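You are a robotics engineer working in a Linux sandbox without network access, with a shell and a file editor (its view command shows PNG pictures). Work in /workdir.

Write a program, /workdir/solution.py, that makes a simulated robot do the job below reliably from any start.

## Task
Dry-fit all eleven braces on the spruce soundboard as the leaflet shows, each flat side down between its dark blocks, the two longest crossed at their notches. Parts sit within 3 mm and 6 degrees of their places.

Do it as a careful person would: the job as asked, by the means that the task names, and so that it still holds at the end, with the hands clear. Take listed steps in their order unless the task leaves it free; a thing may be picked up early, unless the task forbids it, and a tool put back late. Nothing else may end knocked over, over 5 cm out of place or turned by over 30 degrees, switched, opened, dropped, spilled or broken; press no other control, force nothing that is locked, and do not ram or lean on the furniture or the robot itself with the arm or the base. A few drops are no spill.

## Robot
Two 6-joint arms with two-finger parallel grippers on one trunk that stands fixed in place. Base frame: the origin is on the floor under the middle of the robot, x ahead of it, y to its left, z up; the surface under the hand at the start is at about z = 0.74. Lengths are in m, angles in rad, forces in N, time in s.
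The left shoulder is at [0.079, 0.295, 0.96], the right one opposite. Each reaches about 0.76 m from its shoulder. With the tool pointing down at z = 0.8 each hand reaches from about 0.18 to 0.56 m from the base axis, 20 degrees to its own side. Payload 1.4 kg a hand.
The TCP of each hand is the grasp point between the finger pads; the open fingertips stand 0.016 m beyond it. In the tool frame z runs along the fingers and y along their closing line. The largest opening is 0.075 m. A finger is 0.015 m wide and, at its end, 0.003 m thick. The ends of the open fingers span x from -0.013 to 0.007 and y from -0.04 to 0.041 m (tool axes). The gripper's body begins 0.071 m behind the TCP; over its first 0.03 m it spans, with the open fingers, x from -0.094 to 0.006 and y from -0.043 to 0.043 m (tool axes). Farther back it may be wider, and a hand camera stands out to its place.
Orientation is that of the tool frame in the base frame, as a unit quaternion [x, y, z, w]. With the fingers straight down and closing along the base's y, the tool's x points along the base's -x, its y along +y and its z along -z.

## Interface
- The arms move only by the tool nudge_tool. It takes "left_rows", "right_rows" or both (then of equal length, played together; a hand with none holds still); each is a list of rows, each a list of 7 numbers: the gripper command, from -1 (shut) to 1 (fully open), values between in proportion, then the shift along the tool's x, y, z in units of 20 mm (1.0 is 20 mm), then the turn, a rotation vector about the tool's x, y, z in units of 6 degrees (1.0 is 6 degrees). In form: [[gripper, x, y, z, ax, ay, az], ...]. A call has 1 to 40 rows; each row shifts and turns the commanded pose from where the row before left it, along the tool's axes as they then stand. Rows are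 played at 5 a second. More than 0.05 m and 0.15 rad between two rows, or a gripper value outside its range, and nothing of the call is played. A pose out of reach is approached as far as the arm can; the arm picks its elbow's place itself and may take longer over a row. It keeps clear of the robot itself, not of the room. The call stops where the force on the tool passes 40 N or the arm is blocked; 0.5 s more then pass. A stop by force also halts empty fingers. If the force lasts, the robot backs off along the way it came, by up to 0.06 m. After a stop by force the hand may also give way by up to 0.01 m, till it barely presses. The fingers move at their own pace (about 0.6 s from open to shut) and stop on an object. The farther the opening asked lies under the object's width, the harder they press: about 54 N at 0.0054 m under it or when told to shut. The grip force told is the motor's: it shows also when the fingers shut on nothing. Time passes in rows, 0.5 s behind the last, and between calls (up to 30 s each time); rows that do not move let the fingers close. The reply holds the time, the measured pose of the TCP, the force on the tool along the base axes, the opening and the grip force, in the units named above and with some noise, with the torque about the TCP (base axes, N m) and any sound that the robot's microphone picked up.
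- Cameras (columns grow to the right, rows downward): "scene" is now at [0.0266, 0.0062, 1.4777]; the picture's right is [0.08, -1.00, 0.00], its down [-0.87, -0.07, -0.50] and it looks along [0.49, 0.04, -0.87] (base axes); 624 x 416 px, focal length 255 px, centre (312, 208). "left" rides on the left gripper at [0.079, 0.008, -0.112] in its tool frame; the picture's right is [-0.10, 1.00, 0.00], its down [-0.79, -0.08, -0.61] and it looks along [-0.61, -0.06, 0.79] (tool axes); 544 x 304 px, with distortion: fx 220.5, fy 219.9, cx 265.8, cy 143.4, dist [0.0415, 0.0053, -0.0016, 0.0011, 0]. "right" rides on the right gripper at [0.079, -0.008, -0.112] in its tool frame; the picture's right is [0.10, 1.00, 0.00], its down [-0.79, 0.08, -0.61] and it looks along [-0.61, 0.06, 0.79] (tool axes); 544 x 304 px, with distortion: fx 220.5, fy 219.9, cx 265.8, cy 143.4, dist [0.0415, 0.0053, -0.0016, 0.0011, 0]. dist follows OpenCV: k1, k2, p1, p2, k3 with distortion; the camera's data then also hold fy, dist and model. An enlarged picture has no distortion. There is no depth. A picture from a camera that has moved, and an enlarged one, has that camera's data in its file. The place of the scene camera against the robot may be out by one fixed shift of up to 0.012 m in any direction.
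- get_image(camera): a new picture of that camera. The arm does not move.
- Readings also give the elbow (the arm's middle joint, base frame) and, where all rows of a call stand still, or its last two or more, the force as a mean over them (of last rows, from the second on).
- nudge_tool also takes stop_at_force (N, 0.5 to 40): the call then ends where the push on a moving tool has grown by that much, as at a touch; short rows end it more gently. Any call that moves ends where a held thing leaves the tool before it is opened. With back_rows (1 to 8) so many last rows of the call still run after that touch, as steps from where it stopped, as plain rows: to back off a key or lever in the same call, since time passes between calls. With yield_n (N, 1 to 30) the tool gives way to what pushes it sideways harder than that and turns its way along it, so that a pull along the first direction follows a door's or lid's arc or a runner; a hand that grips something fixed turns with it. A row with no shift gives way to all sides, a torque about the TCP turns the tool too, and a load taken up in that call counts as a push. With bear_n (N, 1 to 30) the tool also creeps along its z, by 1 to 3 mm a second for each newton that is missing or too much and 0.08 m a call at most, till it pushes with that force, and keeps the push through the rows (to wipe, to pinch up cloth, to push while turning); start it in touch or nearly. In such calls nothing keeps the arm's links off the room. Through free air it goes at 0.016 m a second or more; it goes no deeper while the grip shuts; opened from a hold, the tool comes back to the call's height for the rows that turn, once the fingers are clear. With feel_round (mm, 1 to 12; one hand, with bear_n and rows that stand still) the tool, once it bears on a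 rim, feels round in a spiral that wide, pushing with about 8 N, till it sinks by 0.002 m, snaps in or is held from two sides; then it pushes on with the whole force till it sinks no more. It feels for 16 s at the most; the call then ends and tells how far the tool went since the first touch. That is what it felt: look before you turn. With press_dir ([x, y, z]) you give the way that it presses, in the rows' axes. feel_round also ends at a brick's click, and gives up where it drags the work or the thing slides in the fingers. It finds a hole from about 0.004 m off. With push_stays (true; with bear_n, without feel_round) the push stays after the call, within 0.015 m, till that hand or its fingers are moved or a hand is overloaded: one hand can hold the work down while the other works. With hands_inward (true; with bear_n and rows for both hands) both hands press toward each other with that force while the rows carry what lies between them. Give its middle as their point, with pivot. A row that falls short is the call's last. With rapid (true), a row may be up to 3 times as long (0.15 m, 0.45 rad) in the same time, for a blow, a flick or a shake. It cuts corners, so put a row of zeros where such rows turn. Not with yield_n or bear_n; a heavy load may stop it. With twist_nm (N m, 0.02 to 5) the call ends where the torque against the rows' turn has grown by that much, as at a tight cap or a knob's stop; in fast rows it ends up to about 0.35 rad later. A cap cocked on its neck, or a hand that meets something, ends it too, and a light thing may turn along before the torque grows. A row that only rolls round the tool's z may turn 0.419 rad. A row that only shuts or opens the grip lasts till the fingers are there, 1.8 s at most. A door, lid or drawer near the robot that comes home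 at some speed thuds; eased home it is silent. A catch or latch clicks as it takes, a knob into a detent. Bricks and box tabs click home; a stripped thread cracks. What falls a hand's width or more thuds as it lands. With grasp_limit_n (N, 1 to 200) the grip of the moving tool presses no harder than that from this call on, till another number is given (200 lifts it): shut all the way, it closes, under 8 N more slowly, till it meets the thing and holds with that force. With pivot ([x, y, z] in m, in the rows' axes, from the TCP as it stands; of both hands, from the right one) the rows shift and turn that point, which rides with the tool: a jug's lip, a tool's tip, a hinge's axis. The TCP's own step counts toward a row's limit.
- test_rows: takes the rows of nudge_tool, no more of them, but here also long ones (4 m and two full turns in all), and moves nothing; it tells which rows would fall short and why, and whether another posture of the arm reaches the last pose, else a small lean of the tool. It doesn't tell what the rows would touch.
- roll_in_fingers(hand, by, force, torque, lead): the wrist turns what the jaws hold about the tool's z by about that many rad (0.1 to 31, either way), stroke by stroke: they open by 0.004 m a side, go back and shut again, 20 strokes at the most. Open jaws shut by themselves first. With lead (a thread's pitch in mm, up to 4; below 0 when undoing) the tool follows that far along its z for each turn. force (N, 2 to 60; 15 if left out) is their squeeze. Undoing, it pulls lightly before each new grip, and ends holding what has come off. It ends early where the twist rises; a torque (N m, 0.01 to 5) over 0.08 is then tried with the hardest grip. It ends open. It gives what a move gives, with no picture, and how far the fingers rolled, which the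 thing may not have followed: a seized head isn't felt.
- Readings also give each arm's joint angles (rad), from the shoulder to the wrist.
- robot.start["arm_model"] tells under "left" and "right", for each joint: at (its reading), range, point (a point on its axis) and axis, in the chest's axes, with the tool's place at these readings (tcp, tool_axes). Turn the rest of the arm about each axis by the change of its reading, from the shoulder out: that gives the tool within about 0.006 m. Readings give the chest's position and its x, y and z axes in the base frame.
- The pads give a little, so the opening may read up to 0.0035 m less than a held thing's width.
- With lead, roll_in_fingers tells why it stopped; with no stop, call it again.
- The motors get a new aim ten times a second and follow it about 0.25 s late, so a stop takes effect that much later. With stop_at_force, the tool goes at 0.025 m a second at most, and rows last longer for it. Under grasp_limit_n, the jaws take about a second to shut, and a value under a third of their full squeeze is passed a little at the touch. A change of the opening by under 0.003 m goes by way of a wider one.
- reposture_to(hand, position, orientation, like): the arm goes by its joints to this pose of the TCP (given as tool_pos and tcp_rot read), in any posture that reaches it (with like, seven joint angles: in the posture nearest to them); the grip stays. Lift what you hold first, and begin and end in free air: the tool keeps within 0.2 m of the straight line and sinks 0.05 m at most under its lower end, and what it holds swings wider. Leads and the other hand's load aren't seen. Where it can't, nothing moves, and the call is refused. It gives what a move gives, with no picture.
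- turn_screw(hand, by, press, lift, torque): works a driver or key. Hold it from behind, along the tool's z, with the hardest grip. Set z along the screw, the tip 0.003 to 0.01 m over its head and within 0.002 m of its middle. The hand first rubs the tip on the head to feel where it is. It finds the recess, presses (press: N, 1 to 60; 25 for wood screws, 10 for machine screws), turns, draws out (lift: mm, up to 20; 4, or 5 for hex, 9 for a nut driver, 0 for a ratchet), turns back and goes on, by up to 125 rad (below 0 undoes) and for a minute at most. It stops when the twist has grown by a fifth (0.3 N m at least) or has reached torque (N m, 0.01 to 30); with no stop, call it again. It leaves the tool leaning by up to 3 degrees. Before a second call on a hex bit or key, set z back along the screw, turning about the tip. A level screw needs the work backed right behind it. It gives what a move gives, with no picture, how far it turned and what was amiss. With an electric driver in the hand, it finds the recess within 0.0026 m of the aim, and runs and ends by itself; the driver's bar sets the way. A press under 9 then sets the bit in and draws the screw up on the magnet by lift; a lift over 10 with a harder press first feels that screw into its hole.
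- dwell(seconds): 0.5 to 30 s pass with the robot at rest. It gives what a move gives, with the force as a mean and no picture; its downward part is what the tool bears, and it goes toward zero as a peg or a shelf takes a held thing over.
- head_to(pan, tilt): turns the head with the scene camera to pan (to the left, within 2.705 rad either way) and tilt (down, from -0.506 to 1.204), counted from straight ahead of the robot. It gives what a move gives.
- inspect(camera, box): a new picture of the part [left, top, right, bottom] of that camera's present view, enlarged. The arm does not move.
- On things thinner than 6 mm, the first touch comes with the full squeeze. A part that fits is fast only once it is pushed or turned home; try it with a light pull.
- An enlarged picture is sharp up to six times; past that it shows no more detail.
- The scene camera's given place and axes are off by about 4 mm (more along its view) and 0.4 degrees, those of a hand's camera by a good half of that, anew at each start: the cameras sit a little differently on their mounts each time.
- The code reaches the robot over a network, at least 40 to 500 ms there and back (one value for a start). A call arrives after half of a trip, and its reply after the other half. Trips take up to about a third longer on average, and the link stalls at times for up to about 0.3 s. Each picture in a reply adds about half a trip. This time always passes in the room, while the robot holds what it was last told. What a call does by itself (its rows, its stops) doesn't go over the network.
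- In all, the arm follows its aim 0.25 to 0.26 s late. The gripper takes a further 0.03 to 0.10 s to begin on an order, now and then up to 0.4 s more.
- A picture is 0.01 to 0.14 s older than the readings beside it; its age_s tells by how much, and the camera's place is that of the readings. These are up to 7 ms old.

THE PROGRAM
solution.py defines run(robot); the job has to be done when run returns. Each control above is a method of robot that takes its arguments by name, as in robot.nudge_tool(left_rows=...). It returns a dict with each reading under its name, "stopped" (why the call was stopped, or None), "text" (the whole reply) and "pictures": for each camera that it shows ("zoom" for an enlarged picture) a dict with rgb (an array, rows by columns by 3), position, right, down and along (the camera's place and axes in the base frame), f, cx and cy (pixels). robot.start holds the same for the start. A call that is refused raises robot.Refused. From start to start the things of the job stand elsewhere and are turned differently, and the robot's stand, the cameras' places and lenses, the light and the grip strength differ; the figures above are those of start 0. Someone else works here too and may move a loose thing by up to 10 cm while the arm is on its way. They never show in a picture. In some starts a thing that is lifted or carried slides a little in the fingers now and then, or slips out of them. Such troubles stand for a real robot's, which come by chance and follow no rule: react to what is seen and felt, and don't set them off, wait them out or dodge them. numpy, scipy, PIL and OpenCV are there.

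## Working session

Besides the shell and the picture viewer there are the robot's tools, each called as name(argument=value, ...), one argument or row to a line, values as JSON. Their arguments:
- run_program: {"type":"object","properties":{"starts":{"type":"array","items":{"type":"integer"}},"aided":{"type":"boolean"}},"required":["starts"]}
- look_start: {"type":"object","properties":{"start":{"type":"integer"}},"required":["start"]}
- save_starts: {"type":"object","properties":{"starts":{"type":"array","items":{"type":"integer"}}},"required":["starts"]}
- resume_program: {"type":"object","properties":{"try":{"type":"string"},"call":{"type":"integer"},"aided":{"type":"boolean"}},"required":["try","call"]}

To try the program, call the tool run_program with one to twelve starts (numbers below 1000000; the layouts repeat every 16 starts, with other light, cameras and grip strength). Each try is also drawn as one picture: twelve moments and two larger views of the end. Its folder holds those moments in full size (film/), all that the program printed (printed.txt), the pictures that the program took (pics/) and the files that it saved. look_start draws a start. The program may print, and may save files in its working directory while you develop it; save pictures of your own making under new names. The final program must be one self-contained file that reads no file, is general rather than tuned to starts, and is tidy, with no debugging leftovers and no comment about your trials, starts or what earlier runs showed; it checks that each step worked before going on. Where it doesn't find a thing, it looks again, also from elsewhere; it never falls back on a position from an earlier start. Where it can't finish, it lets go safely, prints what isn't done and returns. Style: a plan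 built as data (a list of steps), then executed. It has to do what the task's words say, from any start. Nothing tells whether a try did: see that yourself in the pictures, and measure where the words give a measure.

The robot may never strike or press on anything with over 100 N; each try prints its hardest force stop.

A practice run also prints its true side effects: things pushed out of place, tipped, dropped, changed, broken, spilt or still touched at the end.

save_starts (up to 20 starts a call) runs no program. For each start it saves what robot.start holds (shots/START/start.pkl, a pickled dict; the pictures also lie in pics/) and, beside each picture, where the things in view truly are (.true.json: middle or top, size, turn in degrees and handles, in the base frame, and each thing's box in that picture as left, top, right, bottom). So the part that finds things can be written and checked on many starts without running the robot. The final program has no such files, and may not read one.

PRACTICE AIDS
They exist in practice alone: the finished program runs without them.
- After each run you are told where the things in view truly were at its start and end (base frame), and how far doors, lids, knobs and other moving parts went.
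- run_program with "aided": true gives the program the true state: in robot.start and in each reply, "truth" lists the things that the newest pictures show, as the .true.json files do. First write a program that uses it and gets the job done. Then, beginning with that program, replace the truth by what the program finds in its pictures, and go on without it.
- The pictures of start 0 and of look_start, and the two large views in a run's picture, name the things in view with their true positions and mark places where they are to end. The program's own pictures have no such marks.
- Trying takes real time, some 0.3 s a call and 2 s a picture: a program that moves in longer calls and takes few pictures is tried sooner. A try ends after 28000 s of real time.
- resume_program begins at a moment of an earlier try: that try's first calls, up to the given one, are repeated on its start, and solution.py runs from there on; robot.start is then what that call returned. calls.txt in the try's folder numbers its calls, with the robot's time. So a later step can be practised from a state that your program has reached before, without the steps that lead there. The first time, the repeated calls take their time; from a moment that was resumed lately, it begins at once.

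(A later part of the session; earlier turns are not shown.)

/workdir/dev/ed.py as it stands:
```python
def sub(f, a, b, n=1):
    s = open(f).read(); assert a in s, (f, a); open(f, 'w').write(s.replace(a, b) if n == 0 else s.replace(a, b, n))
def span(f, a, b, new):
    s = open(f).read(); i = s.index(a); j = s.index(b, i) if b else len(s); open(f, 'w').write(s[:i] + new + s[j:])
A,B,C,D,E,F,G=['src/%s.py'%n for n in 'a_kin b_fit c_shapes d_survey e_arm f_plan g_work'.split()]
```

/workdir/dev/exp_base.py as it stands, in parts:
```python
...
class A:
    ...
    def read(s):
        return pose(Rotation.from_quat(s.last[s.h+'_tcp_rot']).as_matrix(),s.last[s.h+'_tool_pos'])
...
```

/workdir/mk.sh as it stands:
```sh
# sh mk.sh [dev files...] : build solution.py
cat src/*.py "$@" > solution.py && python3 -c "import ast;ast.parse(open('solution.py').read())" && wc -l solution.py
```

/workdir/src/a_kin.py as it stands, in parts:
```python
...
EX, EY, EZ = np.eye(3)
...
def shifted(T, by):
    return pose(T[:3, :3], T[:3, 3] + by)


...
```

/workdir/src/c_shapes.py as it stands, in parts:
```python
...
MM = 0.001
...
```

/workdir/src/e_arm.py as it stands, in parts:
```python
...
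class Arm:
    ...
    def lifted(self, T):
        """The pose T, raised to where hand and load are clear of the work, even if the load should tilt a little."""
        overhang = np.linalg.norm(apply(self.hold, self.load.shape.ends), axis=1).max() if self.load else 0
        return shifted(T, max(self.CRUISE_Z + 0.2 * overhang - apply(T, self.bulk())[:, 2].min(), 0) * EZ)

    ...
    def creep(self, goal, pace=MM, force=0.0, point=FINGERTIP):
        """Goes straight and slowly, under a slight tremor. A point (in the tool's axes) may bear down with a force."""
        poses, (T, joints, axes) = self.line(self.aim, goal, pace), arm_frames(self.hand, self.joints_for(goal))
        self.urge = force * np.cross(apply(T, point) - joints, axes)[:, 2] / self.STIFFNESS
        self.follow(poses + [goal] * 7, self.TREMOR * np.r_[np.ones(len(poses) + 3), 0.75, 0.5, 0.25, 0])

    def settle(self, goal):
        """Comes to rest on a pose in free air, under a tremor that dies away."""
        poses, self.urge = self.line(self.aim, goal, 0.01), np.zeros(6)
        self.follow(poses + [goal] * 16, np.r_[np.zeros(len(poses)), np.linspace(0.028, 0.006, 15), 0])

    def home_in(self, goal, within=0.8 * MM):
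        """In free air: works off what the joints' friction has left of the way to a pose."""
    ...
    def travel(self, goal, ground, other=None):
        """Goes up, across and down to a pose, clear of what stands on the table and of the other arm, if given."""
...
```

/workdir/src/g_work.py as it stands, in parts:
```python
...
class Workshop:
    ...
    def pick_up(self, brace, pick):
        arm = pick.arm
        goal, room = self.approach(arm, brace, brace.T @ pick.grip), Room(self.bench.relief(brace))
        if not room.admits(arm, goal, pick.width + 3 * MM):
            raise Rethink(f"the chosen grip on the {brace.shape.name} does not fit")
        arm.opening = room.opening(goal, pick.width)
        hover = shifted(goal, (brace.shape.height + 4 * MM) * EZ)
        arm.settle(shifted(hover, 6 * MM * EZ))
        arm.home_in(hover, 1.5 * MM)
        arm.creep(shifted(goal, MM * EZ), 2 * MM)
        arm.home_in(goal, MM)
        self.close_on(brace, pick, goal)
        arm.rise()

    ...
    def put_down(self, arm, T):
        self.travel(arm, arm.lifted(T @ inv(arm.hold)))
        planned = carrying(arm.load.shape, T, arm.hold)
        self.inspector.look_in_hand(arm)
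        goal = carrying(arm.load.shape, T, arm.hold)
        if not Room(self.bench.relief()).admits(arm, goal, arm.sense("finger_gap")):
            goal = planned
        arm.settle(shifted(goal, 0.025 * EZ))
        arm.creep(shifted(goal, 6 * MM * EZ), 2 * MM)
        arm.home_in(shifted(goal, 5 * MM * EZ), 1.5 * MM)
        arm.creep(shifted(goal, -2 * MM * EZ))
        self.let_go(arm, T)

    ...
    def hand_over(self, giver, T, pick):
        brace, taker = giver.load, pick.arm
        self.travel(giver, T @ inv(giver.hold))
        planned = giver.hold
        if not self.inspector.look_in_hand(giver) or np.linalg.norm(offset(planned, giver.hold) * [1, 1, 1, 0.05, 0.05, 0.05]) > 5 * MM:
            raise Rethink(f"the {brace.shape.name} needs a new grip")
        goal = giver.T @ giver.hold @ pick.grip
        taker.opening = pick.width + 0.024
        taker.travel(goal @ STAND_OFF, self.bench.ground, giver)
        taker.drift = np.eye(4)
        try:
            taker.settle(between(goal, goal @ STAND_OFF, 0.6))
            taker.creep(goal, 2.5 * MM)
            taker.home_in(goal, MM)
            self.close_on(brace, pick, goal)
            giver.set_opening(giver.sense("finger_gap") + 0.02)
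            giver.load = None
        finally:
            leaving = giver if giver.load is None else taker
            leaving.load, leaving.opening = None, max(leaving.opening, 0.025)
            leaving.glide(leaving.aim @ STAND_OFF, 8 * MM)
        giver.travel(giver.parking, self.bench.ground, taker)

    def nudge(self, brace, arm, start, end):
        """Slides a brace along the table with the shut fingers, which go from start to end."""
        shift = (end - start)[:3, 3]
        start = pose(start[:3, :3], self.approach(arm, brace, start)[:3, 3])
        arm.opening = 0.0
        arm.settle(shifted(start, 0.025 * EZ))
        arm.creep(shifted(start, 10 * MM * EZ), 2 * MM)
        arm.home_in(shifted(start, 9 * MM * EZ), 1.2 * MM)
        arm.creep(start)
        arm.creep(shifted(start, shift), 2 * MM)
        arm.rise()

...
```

```bash
cd /workdir && cat src/f_plan.py
```

```text
# ---------------------------------------------------------------- choosing grips and places

TIP_HEIGHT = 2 * MM
STAND_OFF = pose(None, -0.05 * EZ)
PITCHES = np.array([0, 14, -14, 27, -27, 37, 44, 48]) * DEG
ROLLS = np.outer([8, 16, 24, 32, 40], [1, -1]).ravel() * DEG
PLAYS = np.array([0, 2.5, 4.5, 7, 10]) * MM  # Room between a brace and each open finger ...
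PLAY_COSTS = np.array([np.inf, 2.0, 0.5, 0.1, 0])  # ... and what speaks against having no more.


@functools.cache
def grips(shape, quarter):
    """The grips from above on a brace rolled by quarter: tool poses in its frame, widths held and costs."""
    reach, found = shape.length / 2 - 9 * MM, []
    for x in np.linspace(-reach, reach, 2 * min(int(reach / (3 * MM)), 16) + 1):
        height = shape.top(x)
        if abs(x - shape.notch) < 15 * MM or height < (0.75 * shape.height if quarter % 2 else min(10.5 * MM, shape.height)):
            continue
        for heading, pitch in itertools.product((0, math.pi), PITCHES):
            R = tool_turn(heading, pitch)
            G = inv(shape.rolled(quarter)) @ pose(R, (x - (R @ PAD_POINT)[0], 0, TIP_HEIGHT - (PAD @ R[2]).min()))
            if quarter % 2:
                G[2, 3] = height / 2
            marks = apply(inv(G), shape.marks)
            mark_in_view = ((marks[:, 0] > 0.008) & (marks[:, 0] < 0.06)).any()
            cost = pitch ** 2 + 10 * (x / shape.length) ** 2 + 4 * abs(x) + 0.15 * (not mark_in_view)
            on_taper = quarter % 2 and height < shape.height
            found.append((G, height if quarter % 2 else shape.width, cost + on_taper))
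    return tuple(np.array(column) for column in zip(*found))


def bearing_point(shape):
    """Where a brace first bears on something as it goes into its seat."""
    return (shape.notch if shape is SHORT_CROSS else 0) * EX


def leverage(shape, G):
    """What speaks against seating a brace with the grips G: far from where it bears, it turns in the fingers."""
    lever = G[..., 0, :] @ np.r_[PAD_POINT, 1] - bearing_point(shape)[0]
    return np.square(lever / (0.035 if shape is SHORT_CROSS else 0.06))


def gripped_quarter(hold):
    """The roll in which a held brace would lie if it were put down with the fingers from above."""
    return round(math.atan2(-hold[2, 1], -hold[2, 2]) / (math.pi / 2)) % 4


def squared(shape, hold):
    """A brace's pose in the tool's axes once the closing pads have centred it and turned it flat to them."""
    footing = hold @ inv(shape.rolled(gripped_quarter(hold)))
    grip = apply(inv(hold), PAD_POINT)[0] * EX
    grip[2] = shape.top(grip[0]) / 2
    across = footing[:3, 1] * np.sign(footing[1, 1])
    R = rot(unit(np.cross(across, EY)) * math.acos(min(across[1], 1.0))) @ hold[:3, :3]
    return pose(R, apply(hold, grip) * [1, 0, 1] - R @ grip)


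def carrying(shape, poses, hold):
    """The tool poses that bring a held brace to resting poses, or just above if the fingertips stand out below it."""
    tips = apply(shape.rolled(gripped_quarter(hold)) @ inv(hold), PAD)[:, 2].min()
    return pose(None, max(-tips, 0) * EZ) @ np.asarray(poses) @ inv(hold)


def nudges(shape, quarter):
    """Ways to shift a lying brace with shut fingers, in its footing's frame: the point touched, and the change."""
    reach, (width, height) = shape.length / 2, shape.across(quarter)
    for end, side in itertools.product((-1, 1), (-1, 1)):
        pivot = pose(None, -0.45 * end * reach * EX)
        swing = pivot @ pose(rot(-end * side * 40 * DEG * EZ)) @ inv(pivot)
        yield np.array([end * (reach - 7 * MM), side * width / 2, 0]), swing
    for sign, far in itertools.product((-1, 1), (0.025, 0.06)):
        yield sign * reach * EX, pose(None, -sign * far * EX)
        yield sign * width / 2 * EY, pose(None, -sign * far * EY)
        yield height * EZ, pose(None, sign * far * EY)


def best_of_each_turn(poses, costs, span=1.0):
    """Among grips with a finite cost, the cheapest one for each orientation and each span (m) along the brace."""
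    best = {}
    for i in np.argsort(costs):
        if np.isfinite(costs[i]):
            best.setdefault((*np.round(poses[i][:3, :3], 2).ravel(), round(poses[i][0, 3] / span)), i)
    return list(best.values())


def cheapest(options):
    return min((option for option in options if option), key=lambda option: option.cost, default=None)


class Room:
    """Tells where a hand fits among the things on the table."""
    RIM = np.vstack([np.linspace(a, b, 5) for a, b in zip(FINGER, FINGER[1:])])
    FINGERS = np.array([(x, side * (1e-6 + outer * thick), z) for x, z, thick in RIM
                        for outer in (0, 1) for side in (-1, 1)])
    HAND = filled(HAND_SOLIDS)

    def __init__(self, relief):
        self.relief, self.near, self.far = relief, relief.widened(MM), relief.widened(12 * MM)

    def fingers_fit(self, poses, gaps):
        points = apply_each(poses, self.FINGERS + np.reshape(gaps, (-1, 1, 1)) / 2 * np.sign(self.FINGERS) * EY)
        return (points[..., 2] > self.near.at(points) - MM).all(1)

    def fits(self, poses, gaps):
        points = apply_each(poses, self.HAND)
        return (points[..., 2] > self.far.at(points) + 4 * MM).all(1) & self.fingers_fit(poses, gaps)

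    def play(self, poses, widths):
        """For tool poses round things of these widths: the index of the largest play that the fingers can have."""
        wider = [self.fingers_fit(poses, widths + 2 * play) for play in PLAYS[1:]]
        return np.cumprod(wider, 0).sum(0) * self.fits(poses, widths)

    def opening(self, T, width):
        return width + 2 * PLAYS[max(self.play(T[None], width)[0], 1)]

    def admits(self, arm, T, gap):
        """Whether a tool pose will do, if only just."""
        return arm.model.strain(inv(arm.drift) @ T, ArmModel.WORKING) < np.inf and self.fits(shifted(T, MM * EZ)[None], gap)

    def effort(self, arm, poses, widths):
        """What speaks against each of these tool poses; infinite where the hand cannot get or does not fit."""
        effort = arm.model.strain(poses)
        able = np.isfinite(effort)
        effort[able] += PLAY_COSTS[self.play(poses[able], np.broadcast_to(widths, len(poses))[able])]
        return effort


Step = collections.namedtuple("Step", "action details")  # A method of Workshop, and its arguments.
Option = collections.namedtuple("Option", "cost steps")
Pick = collections.namedtuple("Pick", "cost arm grip hold width")  # grip: the tool's pose in the brace's frame.


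class Planner:
    """Chooses the steps that bring one brace into its slot or nearer to it; without a slot, out of the way."""
    REGRIP_COST, HAND_OVER_COST, NUDGE_COST, DETOUR_COST = 1.2, 3.0, 4.0, 9.0
    SHELL = np.vstack([filled(HAND_SOLIDS, 5), Room.FINGERS + 8 * MM * EY * np.sign(Room.FINGERS)])

    def __init__(self, arms, bench, brace, slot, random, whim=0.0):
        self.arms, self.bench, self.brace, self.shape, self.random = arms, bench, brace, brace.shape, random
        self.whim = whim  # How much chance has a say, so that a choice that has failed is not made again and again.
        self.room = Room(bench.relief(without=brace))
        self.seats = [] if slot is None else slot.seats(bench.soundboard)

    def from_table(self):
        """The best way on from where the brace lies, or None."""
        picks = self.picks(self.brace.T) or self.picks(self.brace.T, ROLLS)
        if not picks or picks[0].cost > self.NUDGE_COST:
            nudge = self.nudge()
            if not picks or nudge and nudge.cost < picks[0].cost:
                return nudge

        def after(pick, option):
            return option and Option(pick.cost + option.cost, [Step("pick_up", (self.brace, pick))] + option.steps)

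        best = cheapest(after(pick, self.into_slot(pick.arm, pick.hold)) for pick in picks)
        for arm in self.arms.values():
            own = [pick for pick in picks if pick.arm is arm]
            span = self.shape.length / 4
            for i in best_of_each_turn([inv(pick.hold) for pick in own], [pick.cost for pick in own], span):
                limit = best.cost - own[i].cost if best else np.inf
                best = cheapest([best, after(own[i], self.from_hand(arm, own[i].hold, limit))])
        return best or self.nudge()

    def from_hand(self, arm, hold, limit=np.inf):
        """The best way on with the brace held so, or None. Ways that cost more than limit may be left out."""
        best = self.into_slot(arm, hold)
        for way, least in ((self.onto_spot, self.REGRIP_COST), (self.into_other_hand, self.HAND_OVER_COST)):
            if least < min(limit, best.cost if best else np.inf):
                best = cheapest([best, way(arm, hold)])
        return best

    def picks(self, T, rolls=(0,)):
        """The ways to grip the brace at the pose T, best first. A rolled tool reaches farther across a brace."""
        quarter = self.shape.footing(T)[1]
        (G, widths, costs), lying = grips(self.shape, quarter), self.shape.rolled(quarter)
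        found = []
        for arm, roll in itertools.product(self.arms.values(), rolls):
            lift = abs(math.sin(roll)) * (self.shape.across(quarter)[0] / 2 + 3.5 * MM)
            rolled = inv(lying) @ pose(rot(roll * EX), lift * EZ) @ lying @ G
            totals = costs + self.room.effort(arm, T @ rolled, widths) + 16 * roll ** 2
            totals += self.whim * self.random.random(len(G))
            found += [Pick(totals[i], arm, rolled[i], inv(G[i]), widths[i]) for i in np.flatnonzero(totals < np.inf)]
        return sorted(found, key=lambda pick: pick.cost)

    def into_slot(self, arm, hold):
        if not self.seats or gripped_quarter(hold):
            return None
        efforts = self.room.effort(arm, carrying(self.shape, self.seats, hold), self.shape.width)
        if efforts.min() == np.inf:
            return None
        step = Step("insert", (arm, self.seats[efforts.argmin()]))
        return Option(efforts.min() + leverage(self.shape, inv(hold)), [step])

    def free_spots(self):
        """Level places with room round them, as footing frames, and what speaks against going on from each."""
        xs, ys, yaws = np.arange(0.2, 0.66, 0.015), np.arange(-0.6, 0.61, 0.02), np.arange(0, 360, 15) * DEG
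        spots = np.repeat([pose(rot(yaw * EZ)) for yaw in yaws], len(xs) * len(ys), 0)
        spots[:, :2, 3] = np.tile(list(itertools.product(xs, ys)), (len(yaws), 1))
        spots[:, 2, 3] = self.room.relief.at(spots[:, :3, 3])
        margin = self.shape.width / 2 + 12 * MM
        highest = self.room.relief.widened(margin)
        lowest = Relief(-self.room.relief.heights * self.bench.clear).widened(margin)
        for count in (3, int(self.shape.length / (10 * MM)) + 2):
            along = apply_each(spots, np.linspace(*self.shape.ends, count))
            spots = spots[highest.at(along).max(1) + lowest.at(along).max(1) < MM]
        spots = spots[spots[:, 2, 3] < SOUNDBOARD_Z - MM]
        remote = np.linalg.norm(spots[:, :2, 3] - (0.33, 0), axis=1)
        onward = self.DETOUR_COST + 10 * remote if self.seats else np.zeros(len(spots))
        G, widths, costs = grips(self.shape, 0)
        for arm, seat in itertools.product(self.arms.values(), self.seats):
            totals = costs + self.room.effort(arm, seat @ G, widths) + leverage(self.shape, G)
            for i in best_of_each_turn(G, totals, span=0.1):
                onward = np.minimum(onward, totals[i] + 3 * arm.model.strain(spots @ G[i]))
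        return spots, onward + remote

    def onto_spot(self, arm, hold):
        """Puts the brace down where it can be gripped anew."""
        spots, onward = self.free_spots
        quarter = gripped_quarter(hold)
        lying = spots @ self.shape.rolled(quarter)
        poses = carrying(self.shape, lying, hold)
        best = np.argsort(onward + 2 * arm.model.strain(poses))[:60]
        totals = onward[best] + 2 * self.room.effort(arm, poses[best], self.shape.across(quarter)[0])
        if not np.isfinite(totals).any():
            return None
        cost = totals.min() + self.REGRIP_COST + self.DETOUR_COST * min(quarter, 4 - quarter)
        return Option(cost, [Step("put_down", (arm, lying[best[totals.argmin()]]))])

    def into_other_hand(self, giver, hold):
        """Hands the brace over in the air. The new grip is from its top or, if that is too far round, its side."""
        taker = self.arms[OTHER[giver.hand]]
        G, widths, costs = grips(self.shape, 1 if gripped_quarter(hold) == 2 else 0)
        tips, giving = self.SHELL[:, 2] > -0.015, cKDTree(apply(inv(hold), self.SHELL))
        gaps = np.minimum(giving.query(apply_each(G, self.SHELL), distance_upper_bound=0.03)[0], 0.03)
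        spare = np.minimum(gaps[:, tips].min(1) - 5 * MM, gaps[:, ~tips].min(1) - 16 * MM)
        costs = np.where(spare > 0, costs + 1.4 - 100 * spare, np.inf)
        if self.seats and gripped_quarter(hold) != 2:
            efforts = [self.room.effort(taker, seat @ G, widths) for seat in self.seats]
            ranks = costs + np.minimum(np.min(efforts, 0) + leverage(self.shape, G), 2 * self.REGRIP_COST)
        else:
            ranks = costs
        options = []
        for i in best_of_each_turn(G, ranks)[:6]:
            cost, T = self.meeting_place(giver, inv(hold), taker, G[i])
            then = cost < np.inf and cheapest(way(taker, inv(G[i])) for way in (self.into_slot, self.onto_spot))
            if then:
                step = Step("hand_over", (giver, T, Pick(0, taker, G[i], inv(G[i]), widths[i])))
                options.append(Option(self.HAND_OVER_COST + costs[i] + cost + then.cost, [step] + then.steps))
        return cheapest(options)

    def meeting_place(self, giver, giving, taker, taking):
        """The cost of the best pose in the air for a brace that two hands grip so, and that pose."""
        up = -unit((giving[:3, 2] + taking[:3, 2]) * [0, 1, 1])
        level = pose(np.array([EX, np.cross(up, EX), up])) @ pose(None, -(giving[:3, 3] + taking[:3, 3]) / 2)
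        frames = np.tile(np.eye(4), (1500, 1, 1))
        angles = self.random.uniform(-1, 1, (len(frames), 2)) * (0.3, math.pi)
        frames[:, :3, :3] = Rotation.from_euler("xz", angles).as_matrix()
        frames[:, :3, 3] = self.random.uniform((0.28, -0.3, 0.82), (0.6, 0.3, 0.82), (len(frames), 3))
        totals = angles[:, 0] ** 2 + 3 * np.linalg.norm(frames[:, :2, 3] - self.bench.soundboard[:2, 3], axis=1) + 0.8
        parts = [(giver, frames @ level @ giving), (taker, frames @ level @ taking)]
        for arm, poses in parts:
            totals += arm.model.strain(poses) + arm.model.strain(poses @ STAND_OFF)
            totals -= 2 * SIDE[arm.hand] * apply_each(poses, WRIST_IN_TOOL[None])[:, 0, 1]
        for i in np.argsort(totals)[:min(8, np.isfinite(totals).sum())]:
            one, other = (arm.limbs_at(poses[i]) for arm, poses in parts)
            if cKDTree(one).query(other)[0].min() > 0.05 and all(self.room.play(p[[i]], 0.03) for _, p in parts):
                return totals[i], frames[i] @ level
        return np.inf, None

    def nudge(self):
        """Where no good grip fits, the shut fingers shift the brace along the table toward where one does."""
        footing, quarter = self.shape.footing(self.brace.T)
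        crowded, options = Room(self.bench.relief()), []
        angles = self.random.uniform((-math.pi, -0.4, -1.0), (math.pi, 0.8, 1.0), (3000, 3))
        turns = np.array([pose(R, -R @ FINGERTIP) for R in itertools.starmap(tool_turn, angles)])
        turns[:, 2, 3] -= apply_each(turns, Room.FINGERS)[..., 2].min(1)
        for touch, change in nudges(self.shape, quarter):
            onward = self.prospect([footing @ between(np.eye(4), change, part) @ self.shape.rolled(quarter)
                                    for part in np.linspace(0.15, 1, 7)])
            if onward == np.inf:
                continue
            on_top = touch[2] > 0
            first, last = apply(footing, touch), apply(footing @ change, touch)
            run_up = unit(last - first) * (0 if on_top else 18 * MM)
            for arm in self.arms.values():
                way = [pose(None, at + MM * EZ) @ turns for at in np.linspace(first - run_up, last, 5)]
                totals = np.square(angles[:, 1:]).sum(1) + arm.model.strain(way[0]) + arm.model.strain(way[-1])
                able = np.argsort(totals)[:min(200, np.isfinite(totals).sum())]
                for room, poses in [(crowded, pose(None, 0.2 * run_up) @ way[0])] + [(self.room, poses) for poses in way]:
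                    able = able[room.fits(poses[able], 0)]
                if len(able):
                    start, end = (shifted(way[i][able[0]], -5 * MM * on_top * EZ) for i in (0, -1))
                    cost = self.NUDGE_COST + 0.5 * totals[able[0]] + onward + on_top + self.whim * self.random.random()
                    options.append(Option(cost, [Step("nudge", (self.brace, arm, start, end))]))
        return cheapest(options)

    def prospect(self, way):
        """What speaks against sliding the brace along these poses, and against going on from the last."""
        swept, place = apply_each(np.array(way), self.shape.edges[::5, 0]), way[-1][:3, 3]
        if (self.room.relief.at(swept) > swept[..., 2] + 3 * MM).any() or not lookup(self.bench.clear, Relief.GRID.pixels(place)):
            return np.inf
        sideways = abs(offset(self.brace.T, way[-1])[1])
        picks = self.picks(way[-1]) or self.picks(way[-1], ROLLS)
        remote = np.linalg.norm(np.abs(place[:2]) - (0.33, 0.2))
        return 30 * sideways + (picks[0].cost if picks else self.DETOUR_COST + 100 * remote)
```

```bash
cd /workdir && cat dev/hooks.py; cat dev/lg.sh; sed -n '/^class Bench/,$p' src/d_survey.py
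```

```text
# ======== dev hooks
import pickle, time, traceback
np.set_printoptions(precision=1, suppress=True, linewidth=200, sign=' ')
DEV = dict(n=0, fit=None, ws=None, truth=[], calls=0, t=0, al=[])
_fit = fit
def fit(S, r):
    DEV['fit'] = S
    return _fit(S, r)
_call = Link.call
def _call2(s, k, **kw):
    DEV['calls'] += 1
    r = _call(s, k, **kw)
    if r.get('truth'): DEV['truth'] = r['truth'] + [t for t in DEV['truth'] if DEV['calls'] - DEV.get('tc', 0) < 2 and not any(u['name'] == t['name'] and np.allclose(u['centre'], t['centre'], atol=.005) for u in r['truth'])]; DEV['tc'] = DEV['calls']
    DEV['t'] = r.get('time', DEV['t'])
    if k in ('nudge_tool', 'reposture_to'):
        odd = [l for l in r['text'].splitlines() if not l.startswith(('time', 'left_', 'right_', 'chest', 'head')) and 'joints allow' not in l and (r['stopped'] or 'stops so far' not in l)]
        key = ''.join(c for c in ' '.join(odd) if not c.isdigit())
        if DEV.setdefault(key, 0) < 3 and odd or r['stopped']: log('TEXT', k, ' | '.join(odd)[:300])
        DEV[key] += 1
    return r
Link.call = _call2
def log(*a):
    with open('log.txt', 'a') as f: print('%4d %4.0f' % (DEV['calls'], DEV['t']), *a, file=f)
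def ends(shape, T, seat): return (apply(inv(seat) @ T, shape.ends) - shape.ends).ravel()[[0, 1, 4, 2, 5]] * 1e3
def nearest_seat(shape, T):
    return min((s for sl in LEAFLET_ORDER if sl.shape is shape for s in sl.seats(DEV['ws'].bench.soundboard)), key=lambda s: np.linalg.norm(offset(s, T)))
def keep(tag, S=None, extra=()):
    S = S or DEV['fit']; views = list(dict.fromkeys(s.view for s in S)); out = []
    for v in views + list(extra):
        out.append(dict(jpg=cv2.imencode('.jpg', v.rgb.astype('u1')[..., ::-1], [1, 94, cv2.IMWRITE_JPEG_SAMPLING_FACTOR, cv2.IMWRITE_JPEG_SAMPLING_FACTOR_444])[1], f=v.f, centre=v.centre, T=v.T, hidden=cv2.imencode('.png', v.hidden)[1], prior=v.camera.prior, info=v.camera.information,
                        S=[(getattr(s.shape, 'name', 'blocks'), s.body.T, s.points.astype('f4'), s.miss.astype('f4')) for s in S if s.view is v]))
    b = DEV['ws'].bench
    with open('looks.pkl', 'ab') as f: pickle.dump(dict(call=DEV['calls'], tag=tag, views=out, board=b.soundboard, braces=[r.T for r in b.braces], truth=DEV['truth'], arms={h: (a.T, a.hold, a.model.mount, a.sense('finger_gap')) for h, a in DEV['ws'].arms.items()},
        models={h: (a.model.numbers, a.model.covariance, a.model.told_mount) for h, a in DEV['ws'].arms.items()} if tag == 'survey' else None, scene_error=b.scene_error, spruce={h: [np.median(c, 0)] for h, c in DEV['ws'].spruce.items() if c}), f)
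    return ' '.join('%d/%d' % (s.hits().sum(), len(s.miss)) for s in S)
def hook(cls, name, before=None, after=None):
    f = getattr(cls, name)
    def g(*a, **k):
        c = before(*a) if before else None
        try: DEV['ret'] = None; DEV['ret'] = r = f(*a, **k); return r
        except Setback as e:
            if not hasattr(e, 'told'): e.told = 1; log('SETBACK', e)
            raise
        finally:
            if after:
                try: after(c, *a)
                except Exception as e: log('hook failed', name, repr(e))
    setattr(cls, name, g)
def dpick(p):
    G = inv(p.hold); return '%s%+.0f/%.0f q%d roll%.0f c%.1f' % (p.arm.hand[0].upper(), apply(G, PAD_POINT)[0] * 1e3, math.asin(-G[0, 2] * np.sign(G[0, 0])) / DEG, gripped_quarter(p.hold), np.linalg.norm(offset(G, p.grip)[3:]) / DEG, p.cost)
def where(arm):
    if arm.load is None or DEV.get('seat') is None: return ''
    return 'ends %s' % ends(arm.load.shape, arm.T @ arm.hold, DEV['seat'])
hook(Workshop, '__init__', lambda w, r: DEV.update(ws=w))
hook(Workshop, 'pick_up', lambda w, b, p: (DEV.update(seat=None), log('== PICK', b.shape.name, dpick(p), b.T[:3, 3] * 1e3)))
hook(Workshop, 'hand_over', lambda w, g, T, p: (DEV.update(seat=T), log('== HANDOVER', dpick(p), T[:3, 3] * 1e3)))
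hook(Workshop, 'insert', lambda w, a, T: (DEV.update(seat=T), log('== INSERT')))
hook(Workshop, 'lower', None, lambda c, *a: DEV['ret'] is not None and not DEV['ret'] and log('NOTDOWN'))
hook(Workshop, 'put_down', lambda w, a, T: (DEV.update(seat=T), log('== PUT', T[:3, 3] * 1e3)))
hook(Workshop, 'nudge', lambda w, b, a, s, e: log('== NUDGE', b.shape.name, apply(inv(b.T), apply(s, FINGERTIP)) * 1e3, (e - s)[:3, 3] * 1e3, 'tilt %.0f' % (math.acos(-s[2, 2]) / DEG)))
hook(Workshop, 'search', lambda w, b: log('== SEARCH', b.shape.name))
hook(Workshop, 'calibrate', None, lambda c, w, a: log('calib', a.hand, len(a.model.samples), np.std([offset(a.model.camera(q, l)[0], s) for q, l, s, _ in a.model.samples], 0) * 1e3))
hook(Workshop, 'close_on', lambda w, b, p, g: offset(g, p.arm.T), lambda c, w, b, p, g: log('  close: off', c[:3] * 1e3, 'gap %.1f of %.1f' % (p.arm.sense('finger_gap') * 1e3, p.width * 1e3), 'F', p.arm.sense('grasp_force')))
hook(Inspector, 'align', None, lambda c, i, v, r: DEV['al'].append('%.0f%%%d' % (100 * DEV['fit'][0].share(), len(DEV['fit'][0].miss))))
def al():
    s = ','.join(DEV['al']); DEV['al'] = []; return s
def tru(shape, T):
    c = [t for t in DEV['truth'] if t['name'] == shape.name]
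    if not c: return ''
    t = min(c, key=lambda t: np.linalg.norm(t['centre'] - T[:3, 3])); z = apply(T, shape.corners)[:, 2] * 1e3
    return 'TRUE d%s t%d(%.0f)' % (np.round((apply(T, shape.middle) - t['centre']) * 1e3).astype(int), t['tilt'], math.acos(min(T[2, 2], 1)) / DEG)
def _ex(c, i, a, b, views):
    S = [s for s in DEV['fit'] if s.shape is b.shape]; T = S[0].body.T; e = ends(b.shape, T, nearest_seat(b.shape, T))
    log('  examine', al(), keep('examine'), '%.2f' % likeness(S[1:]), 'SEAT %s' % e if np.abs(e).max() < 30 else 'moved %s' % ends(b.shape, T, c), 'roll %.0f' % (offset(c, T)[3] / DEG), 'drift', (a.T - inv(a.drift) @ a.T)[:3, 3] * 1e3, tru(b.shape, T))
hook(Inspector, 'locate', lambda i, a, b, v: b.T, _ex)
hook(Inspector, 'view_across', None, lambda *a: DEV.update(across=DEV['ret']))
def _lh(c, i, a):
    S = [s for s in DEV['fit'] if s.shape is a.load.shape]
    log('  inhand' if DEV['ret'] else 'UNSURE', al(), keep('inhand', extra=[] if DEV['across'].aligned else [DEV['across']]), S and '%.2f' % likeness(S[1:] or S), 'slid', ends(a.load.shape, a.hold, c), where(a), tru(a.load.shape, a.T @ a.hold))
    if np.abs(ends(a.load.shape, a.hold, c)).max() > 3.5: log('SLID', offset(c, a.hold) * [1e3, 1e3, 1e3, 57, 57, 57])
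hook(Inspector, 'look_in_hand', lambda w, a: a.hold, _lh)
def _cr(c, a, goal, *r):
    if a.load is not None and DEV.get('seat') is not None: log('  creep', np.round(offset(DEV['seat'], goal @ a.hold)[:3] * 1e3).astype(int), where(a))
hook(Arm, 'creep', None, _cr)
hook(Arm, 'home_in', lambda a, g, *r: (DEV['calls'], a.T), lambda c, a, g, *r: log('  home', DEV['calls'] - c[0], (c[1] - g)[:3, 3] * 1e3, (a.T - g)[:3, 3] * 1e3))
hook(Bench, 'find_braces', lambda b, v, s: DEV.update(over=v), lambda c, b, v, s: v.f < 1000 and log('  sought', keep('search', [Sighting(v, BLOCKS, Body(b.soundboard))]), [r.shape.name for r in b.missing()]))
def _sv(c, w):
    b = w.bench; keep('survey', [Sighting(DEV['over'], BLOCKS, Body(b.soundboard))])
    log('survey', ''.join('X' if b.seated_in(s) else '.' for s in LEAFLET_ORDER), 'board', offset(c, b.soundboard)[[0, 1, 5]] * 1e3 if c is not None else b.soundboard[:2, 3] * 1e3, *(['MISSING', [r.shape.name for r in b.missing()]] if b.missing() else []))
    if c is not None and np.abs(offset(c, b.soundboard)[:2]).max() > .001: log('BOARD MOVED')
hook(Workshop, 'survey', lambda w: w.bench.soundboard, _sv)
_run = run
def run(robot):
    t0 = time.time()
    try: _run(robot)
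    except Exception: log(traceback.format_exc()); print(traceback.format_exc()[-600:])
    print('end', DEV['t'], 'real %.0f cpu %.0f' % (time.time() - t0, time.process_time()))
# sh dev/lg.sh run_start from to
f=runs/$(echo $1 | sed s/_/_start/)/log.txt; awk -v a=${2:-0} -v b=${3:-99999} '($1>=a && $1<=b) || $1!~/^[0-9]+$/' $f | tr -s ' ' | sed 's/\[ /[/g; s/ \]/]/g' | cut -c1-${4:-240}
class Bench:
    """What is known of the things on the table."""

    def __init__(self):
        self.scene_error = None
        self.soundboard = None
        self.trays = []
        self.braces = [Brace(slot.shape) for slot in LEAFLET_ORDER]
        self.ground, self.clear = Relief.level(), None

    def lying(self, without=None):
        return [brace for brace in self.braces if brace.T is not None and brace is not without]

    def missing(self):
        return [brace for brace in self.braces if brace.T is None and not brace.held]

    def relief(self, without=None):
        return self.ground.with_braces(self.lying(without))

    def blocks_in(self, view, body=None, hidden=None):
        """The sighting of the soundboard's blocks, less what the braces hide of them."""
        return Sighting(view, BLOCKS, body or Body(self.soundboard), Relief.level().with_braces(self.lying()), hidden)

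    def seated_in(self, slot):
        """The brace that sits in a slot, or None."""
        for brace in self.lying():
            if brace.shape is slot.shape and any(sits(slot.shape, brace.T, seat) for seat in slot.seats(self.soundboard)):
                return brace
        return None

    def loose(self):
        seated = [self.seated_in(slot) for slot in LEAFLET_ORDER]
        return [brace for brace in self.lying() if brace not in seated]

    def first_to_clear(self, brace, slot):
        """The brace that has to be put aside before this one can go into its slot, or None."""
        seat = slot.seats(self.soundboard)[0]
        crowd = [other for other in self.lying(brace) if other.lies_on(brace)]
        crowd += [other for other in self.loose() if other is not brace and other.nearest_to(slot.shape, seat)[0] < 8 * MM]
        if not crowd:
            return None
        return next((other for other in self.lying(crowd[0]) if other.lies_on(crowd[0])), crowd[0])

    def spruce_colours(self, view):
        pixels, depths = view.project(apply(self.soundboard, SOUNDBOARD_OUTLINE * 0.9))
        shows = (depths > 0) & view.inside(pixels) & (lookup(view.hidden, pixels) == 0)
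        return list(lookup(blurred(view.rgb, 1.2), pixels[shows]))

    def update(self, view):
        """Takes in a scene picture of the whole table. False if the soundboard does not show in it."""
        if not self.update_soundboard(view):
            return False
        light, warm, green = tones(view, self.spruce_colours(view))
        dull = (warm < -0.15) & (light < -0.35)
        self.trays = find_trays(view, dull & ~green)
        self.update_ground(view, mat=dull & green, paper=(warm < -0.15) & (light > -0.3), warm=warm)
        self.confirm_braces(view)
        self.find_braces(view, self.spruce_colours(view))
        return True

    def update_soundboard(self, view):
        """Finds the soundboard. The first time, its being level also tells the scene camera's own error."""
        for guess in (self.soundboard, None):
            body = Body(find_soundboard(view) if guess is None else guess, on_table(0.05, 0.2))
            sighting = self.blocks_in(view, body)
            fit([sighting], [6, 4, 3, 2, 2])
            if sighting.share() > 0.55:
                for brace in set(self.lying()) - set(self.loose()):
                    brace.T = body.T @ inv(self.soundboard) @ brace.T
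                self.soundboard, self.scene_error = body.T, view.camera.local
                view.camera.information = None
                return True
        return False

    def update_ground(self, view, mat, paper, warm):
        """Builds the relief without the braces, and marks where the table is known to be clear."""
        grid = Relief.GRID
        mat, paper = ((grid.photo(view, mask & (view.hidden == 0), TABLE_Z) > 0.5).astype(np.uint8)
                      for mask in (mat, paper))
        mat = cv2.morphologyEx(mat, cv2.MORPH_OPEN, np.ones((5, 5)))
        paper = cv2.morphologyEx(paper, cv2.MORPH_OPEN, np.ones((9, 9)))
        behind = np.cumsum(np.maximum.accumulate(grown(paper, 5), 0), 0, np.float32) * MM
        self.ground = Relief(TABLE_Z + np.minimum(4 * behind + 0.02, 0.3) * (behind > 0))
        self.ground.add(apply(self.soundboard, SOUNDBOARD_OUTLINE), convex=False)
        for T in self.trays:
            self.ground.add(apply(T, box(-FELT.HALF - FELT.RIM, FELT.HALF + FELT.RIM)))
        boards = (self.ground.heights > TABLE_Z + MM) & (behind == 0)
        _, labels, sizes, _ = cv2.connectedComponentsWithStats(
            cv2.morphologyEx(mat | boards, cv2.MORPH_CLOSE, np.ones((5, 5))))
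        self.clear = (labels == 1 + sizes[1:, cv2.CC_STAT_AREA].argmax()).astype(np.uint8)
        for solid in BLOCKS.solids + [BRIDGE_PLATE]:
            self.ground.add(apply(self.soundboard, solid))
        for T in self.trays:
            patterns = [pattern * [way, way, 1] for pattern in PEG_PATTERNS for way in (1, -1)]
            for peg in max(patterns, key=lambda p: lookup(warm > 0, view.project(apply(T, p))[0]).mean()):
                self.ground.add(apply(T, peg + box((-4, -2, 0), (4, 2, 0)) * MM))

    def wood(self, view, warm, light):
        """A mask of what has the braces' colour, and one of the parts of table and boards that have it too."""
        def region(outline):
            pixels = np.clip(view.project(apply(self.soundboard, outline))[0], -2e4, 2e4)
            return cv2.fillPoly(np.zeros(warm.shape, np.uint8), [np.round(pixels).astype(np.int32)], 1)

        spruce = region(SOUNDBOARD_OUTLINE)
        rims = grown(spruce | region(SOUNDBOARD_OUTLINE - 20 * MM * EZ), 2) & grown(1 - spruce, 8)
        for T in self.trays:
            outer = view.paint([apply(T, box(-FELT.HALF - FELT.RIM - 10 * MM * EZ, FELT.HALF + FELT.RIM))], 1)
            rims |= outer & grown(1 - view.paint([apply(T, FELT.solids[0])]), 1)
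        corners = cv2.convexHull(cv2.findNonZero(self.clear))[:, 0, ::-1] * MM + Grid.LOW
        beyond = 1 - view.paint([np.column_stack([corners, np.full(len(corners), TABLE_Z)])])
        own = rims | grown(region(BRIDGE_PLATE) | region(SOUNDHOLE) | beyond, 2)
        wood = (warm > np.where(spruce, 0.08, -0.05)) & (light > np.where(spruce, -0.6, -1.1)) & (view.hidden == 0)
        return wood.astype(np.uint8), own

    def confirm_braces(self, view):
        """Forgets the pose of each brace that is no longer where it was."""
        for brace in self.lying():
            body = resting_body(brace.shape, brace.T, lift=0.01 * MM)
            sighting = Sighting(view, brace.shape, body, self.relief(brace))
            fit([sighting], [4, 2, 2])
            brace.last_place = brace.T[:3, 3]
            brace.T = body.T if likeness([sighting]) > 0.6 else None

    def find_braces(self, view, spruce):
        """Searches a picture for the missing braces."""
        light, warm, _ = tones(view, spruce)
        wood, own = self.wood(view, warm, light)
        for least in (0.75, 0.62, 0.5):
            missing = self.missing()
            if not missing:
                return
            taken = view.paint([solid for b in self.lying() for solid in b.solids()], 1)
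            found = self.candidates(view, wood, own | taken, {b.shape: None for b in missing}, loose=least < 0.7)
            for score, sighting in sorted(found, key=lambda item: -item[0]):
                brace = next((b for b in missing if b.T is None and b.shape is sighting.shape), None)
                middles = view.project(apply(sighting.body.T, sighting.shape.middles))[0]
                if brace and score > least and lookup(taken, middles).mean() < 0.4:
                    brace.T = sighting.body.T
                    taken |= view.paint(brace.solids(), 1)

    def candidates(self, view, wood, explained, shapes, loose):
        """Tries the shapes, standing and lying, on every streak of wood of a fitting length."""
        found, relief = [], self.relief()
        for streak in wooden_streaks(wood, explained):
            for shape in shapes:
                for place, yaw in self.places_along(view, relief, streak, shape, loose):
                    for quarter, turn, doubt in shape.ways_to_lie():
                        T = relief.rest(shape, quarter, place, yaw + turn)
                        if lookup(wood, view.project(apply(T, shape.middles))[0]).mean() < 0.6:
                            continue
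                        sighting = Sighting(view, shape, resting_body(shape, T), relief)
                        fit([sighting], [8, 4, 2])
                        found.append((likeness([sighting]) - doubt, sighting))
                        if found[-1][0] < 0.25:
                            break
        return found

    @staticmethod
    def places_along(view, relief, streak, shape, loose):
        """Places and directions in which a brace would show as that streak or, if loose, share an end with it."""
        for anchor in (-1, 1) if loose else (0,):
            tried = []
            for level in (TABLE_Z, TRAY_Z, SOUNDBOARD_Z + 5 * MM):
                heights = np.full((2, 1), level)
                for _ in range(3):
                    a, b = view.on_level(streak, heights + 5 * MM)
                    spare, yaw = np.linalg.norm(b - a) - shape.length, math.atan2(b[1] - a[1], b[0] - a[0])
                    place = (a + b) / 2 + anchor * unit(b - a) * (spare / 2 - MM)
                    heights = apply(relief.rest(shape, 0, place, yaw), shape.ends)[:, 2:]
                fitting = spare > -0.55 * shape.length if loose else abs(spare) < 9 * MM
                if fitting and all(np.abs(heights - other).max() > 3 * MM for other in tried):
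                    tried.append(heights)
                    yield place, yaw
```

```bash
cd /workdir && python3 - <<'E'
exec(open('dev/ed.py').read())
sub(G,"""        hover = shifted(goal, (brace.shape.height + 4 * MM) * EZ)
        arm.settle(shifted(hover, 6 * MM * EZ))
        arm.home_in(hover, 1.5 * MM)
""","""        arm.settle(shifted(goal, (brace.shape.height + 10 * MM) * EZ))
""")
sub(G,"""        arm.creep(shifted(goal, 6 * MM * EZ), 2 * MM)
        arm.home_in(shifted(goal, 5 * MM * EZ), 1.5 * MM)
        arm.creep(shifted(goal, -2 * MM * EZ))
""","""        arm.creep(shifted(goal, 3 * MM * EZ), 2 * MM)
        arm.creep(goal, MM, self.BEARING)
""")
sub(G,"""        arm.creep(shifted(start, 10 * MM * EZ), 2 * MM)
        arm.home_in(shifted(start, 9 * MM * EZ), 1.2 * MM)
        arm.creep(start)
""","""        arm.creep(start, 1.5 * MM)
""")
sub(G,"giver.travel(giver.parking, self","giver.travel(giver.lifted(giver.parking), self")
E
sh mk.sh dev/hooks.py; ls runs; df -h /workdir | tail -1
```

```text
2331 solution.py
002_start1
003_start3
004_start3
005_start0
005_start12
005_start4
005_start6
006_start3
006_start4
007_start4
008_start0
008_start1
008_start2
008_start3
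008_start4
008_start5
008_start6
008_start7
009_start10
009_start11
009_start12
009_start13
009_start14
009_start15
009_start8
009_start9
010_start0
010_start3
010_start9
011_start0
011_start9
012_start0
012_start12
012_start17
012_start3
012_start5
012_start7
013_start0
013_start3
013_start5
013_start7
014_start7
015_start0
015_start7
016_start0
017_start3
017_start4
/dev/vda        252G  2.4G   79G   3% /
```

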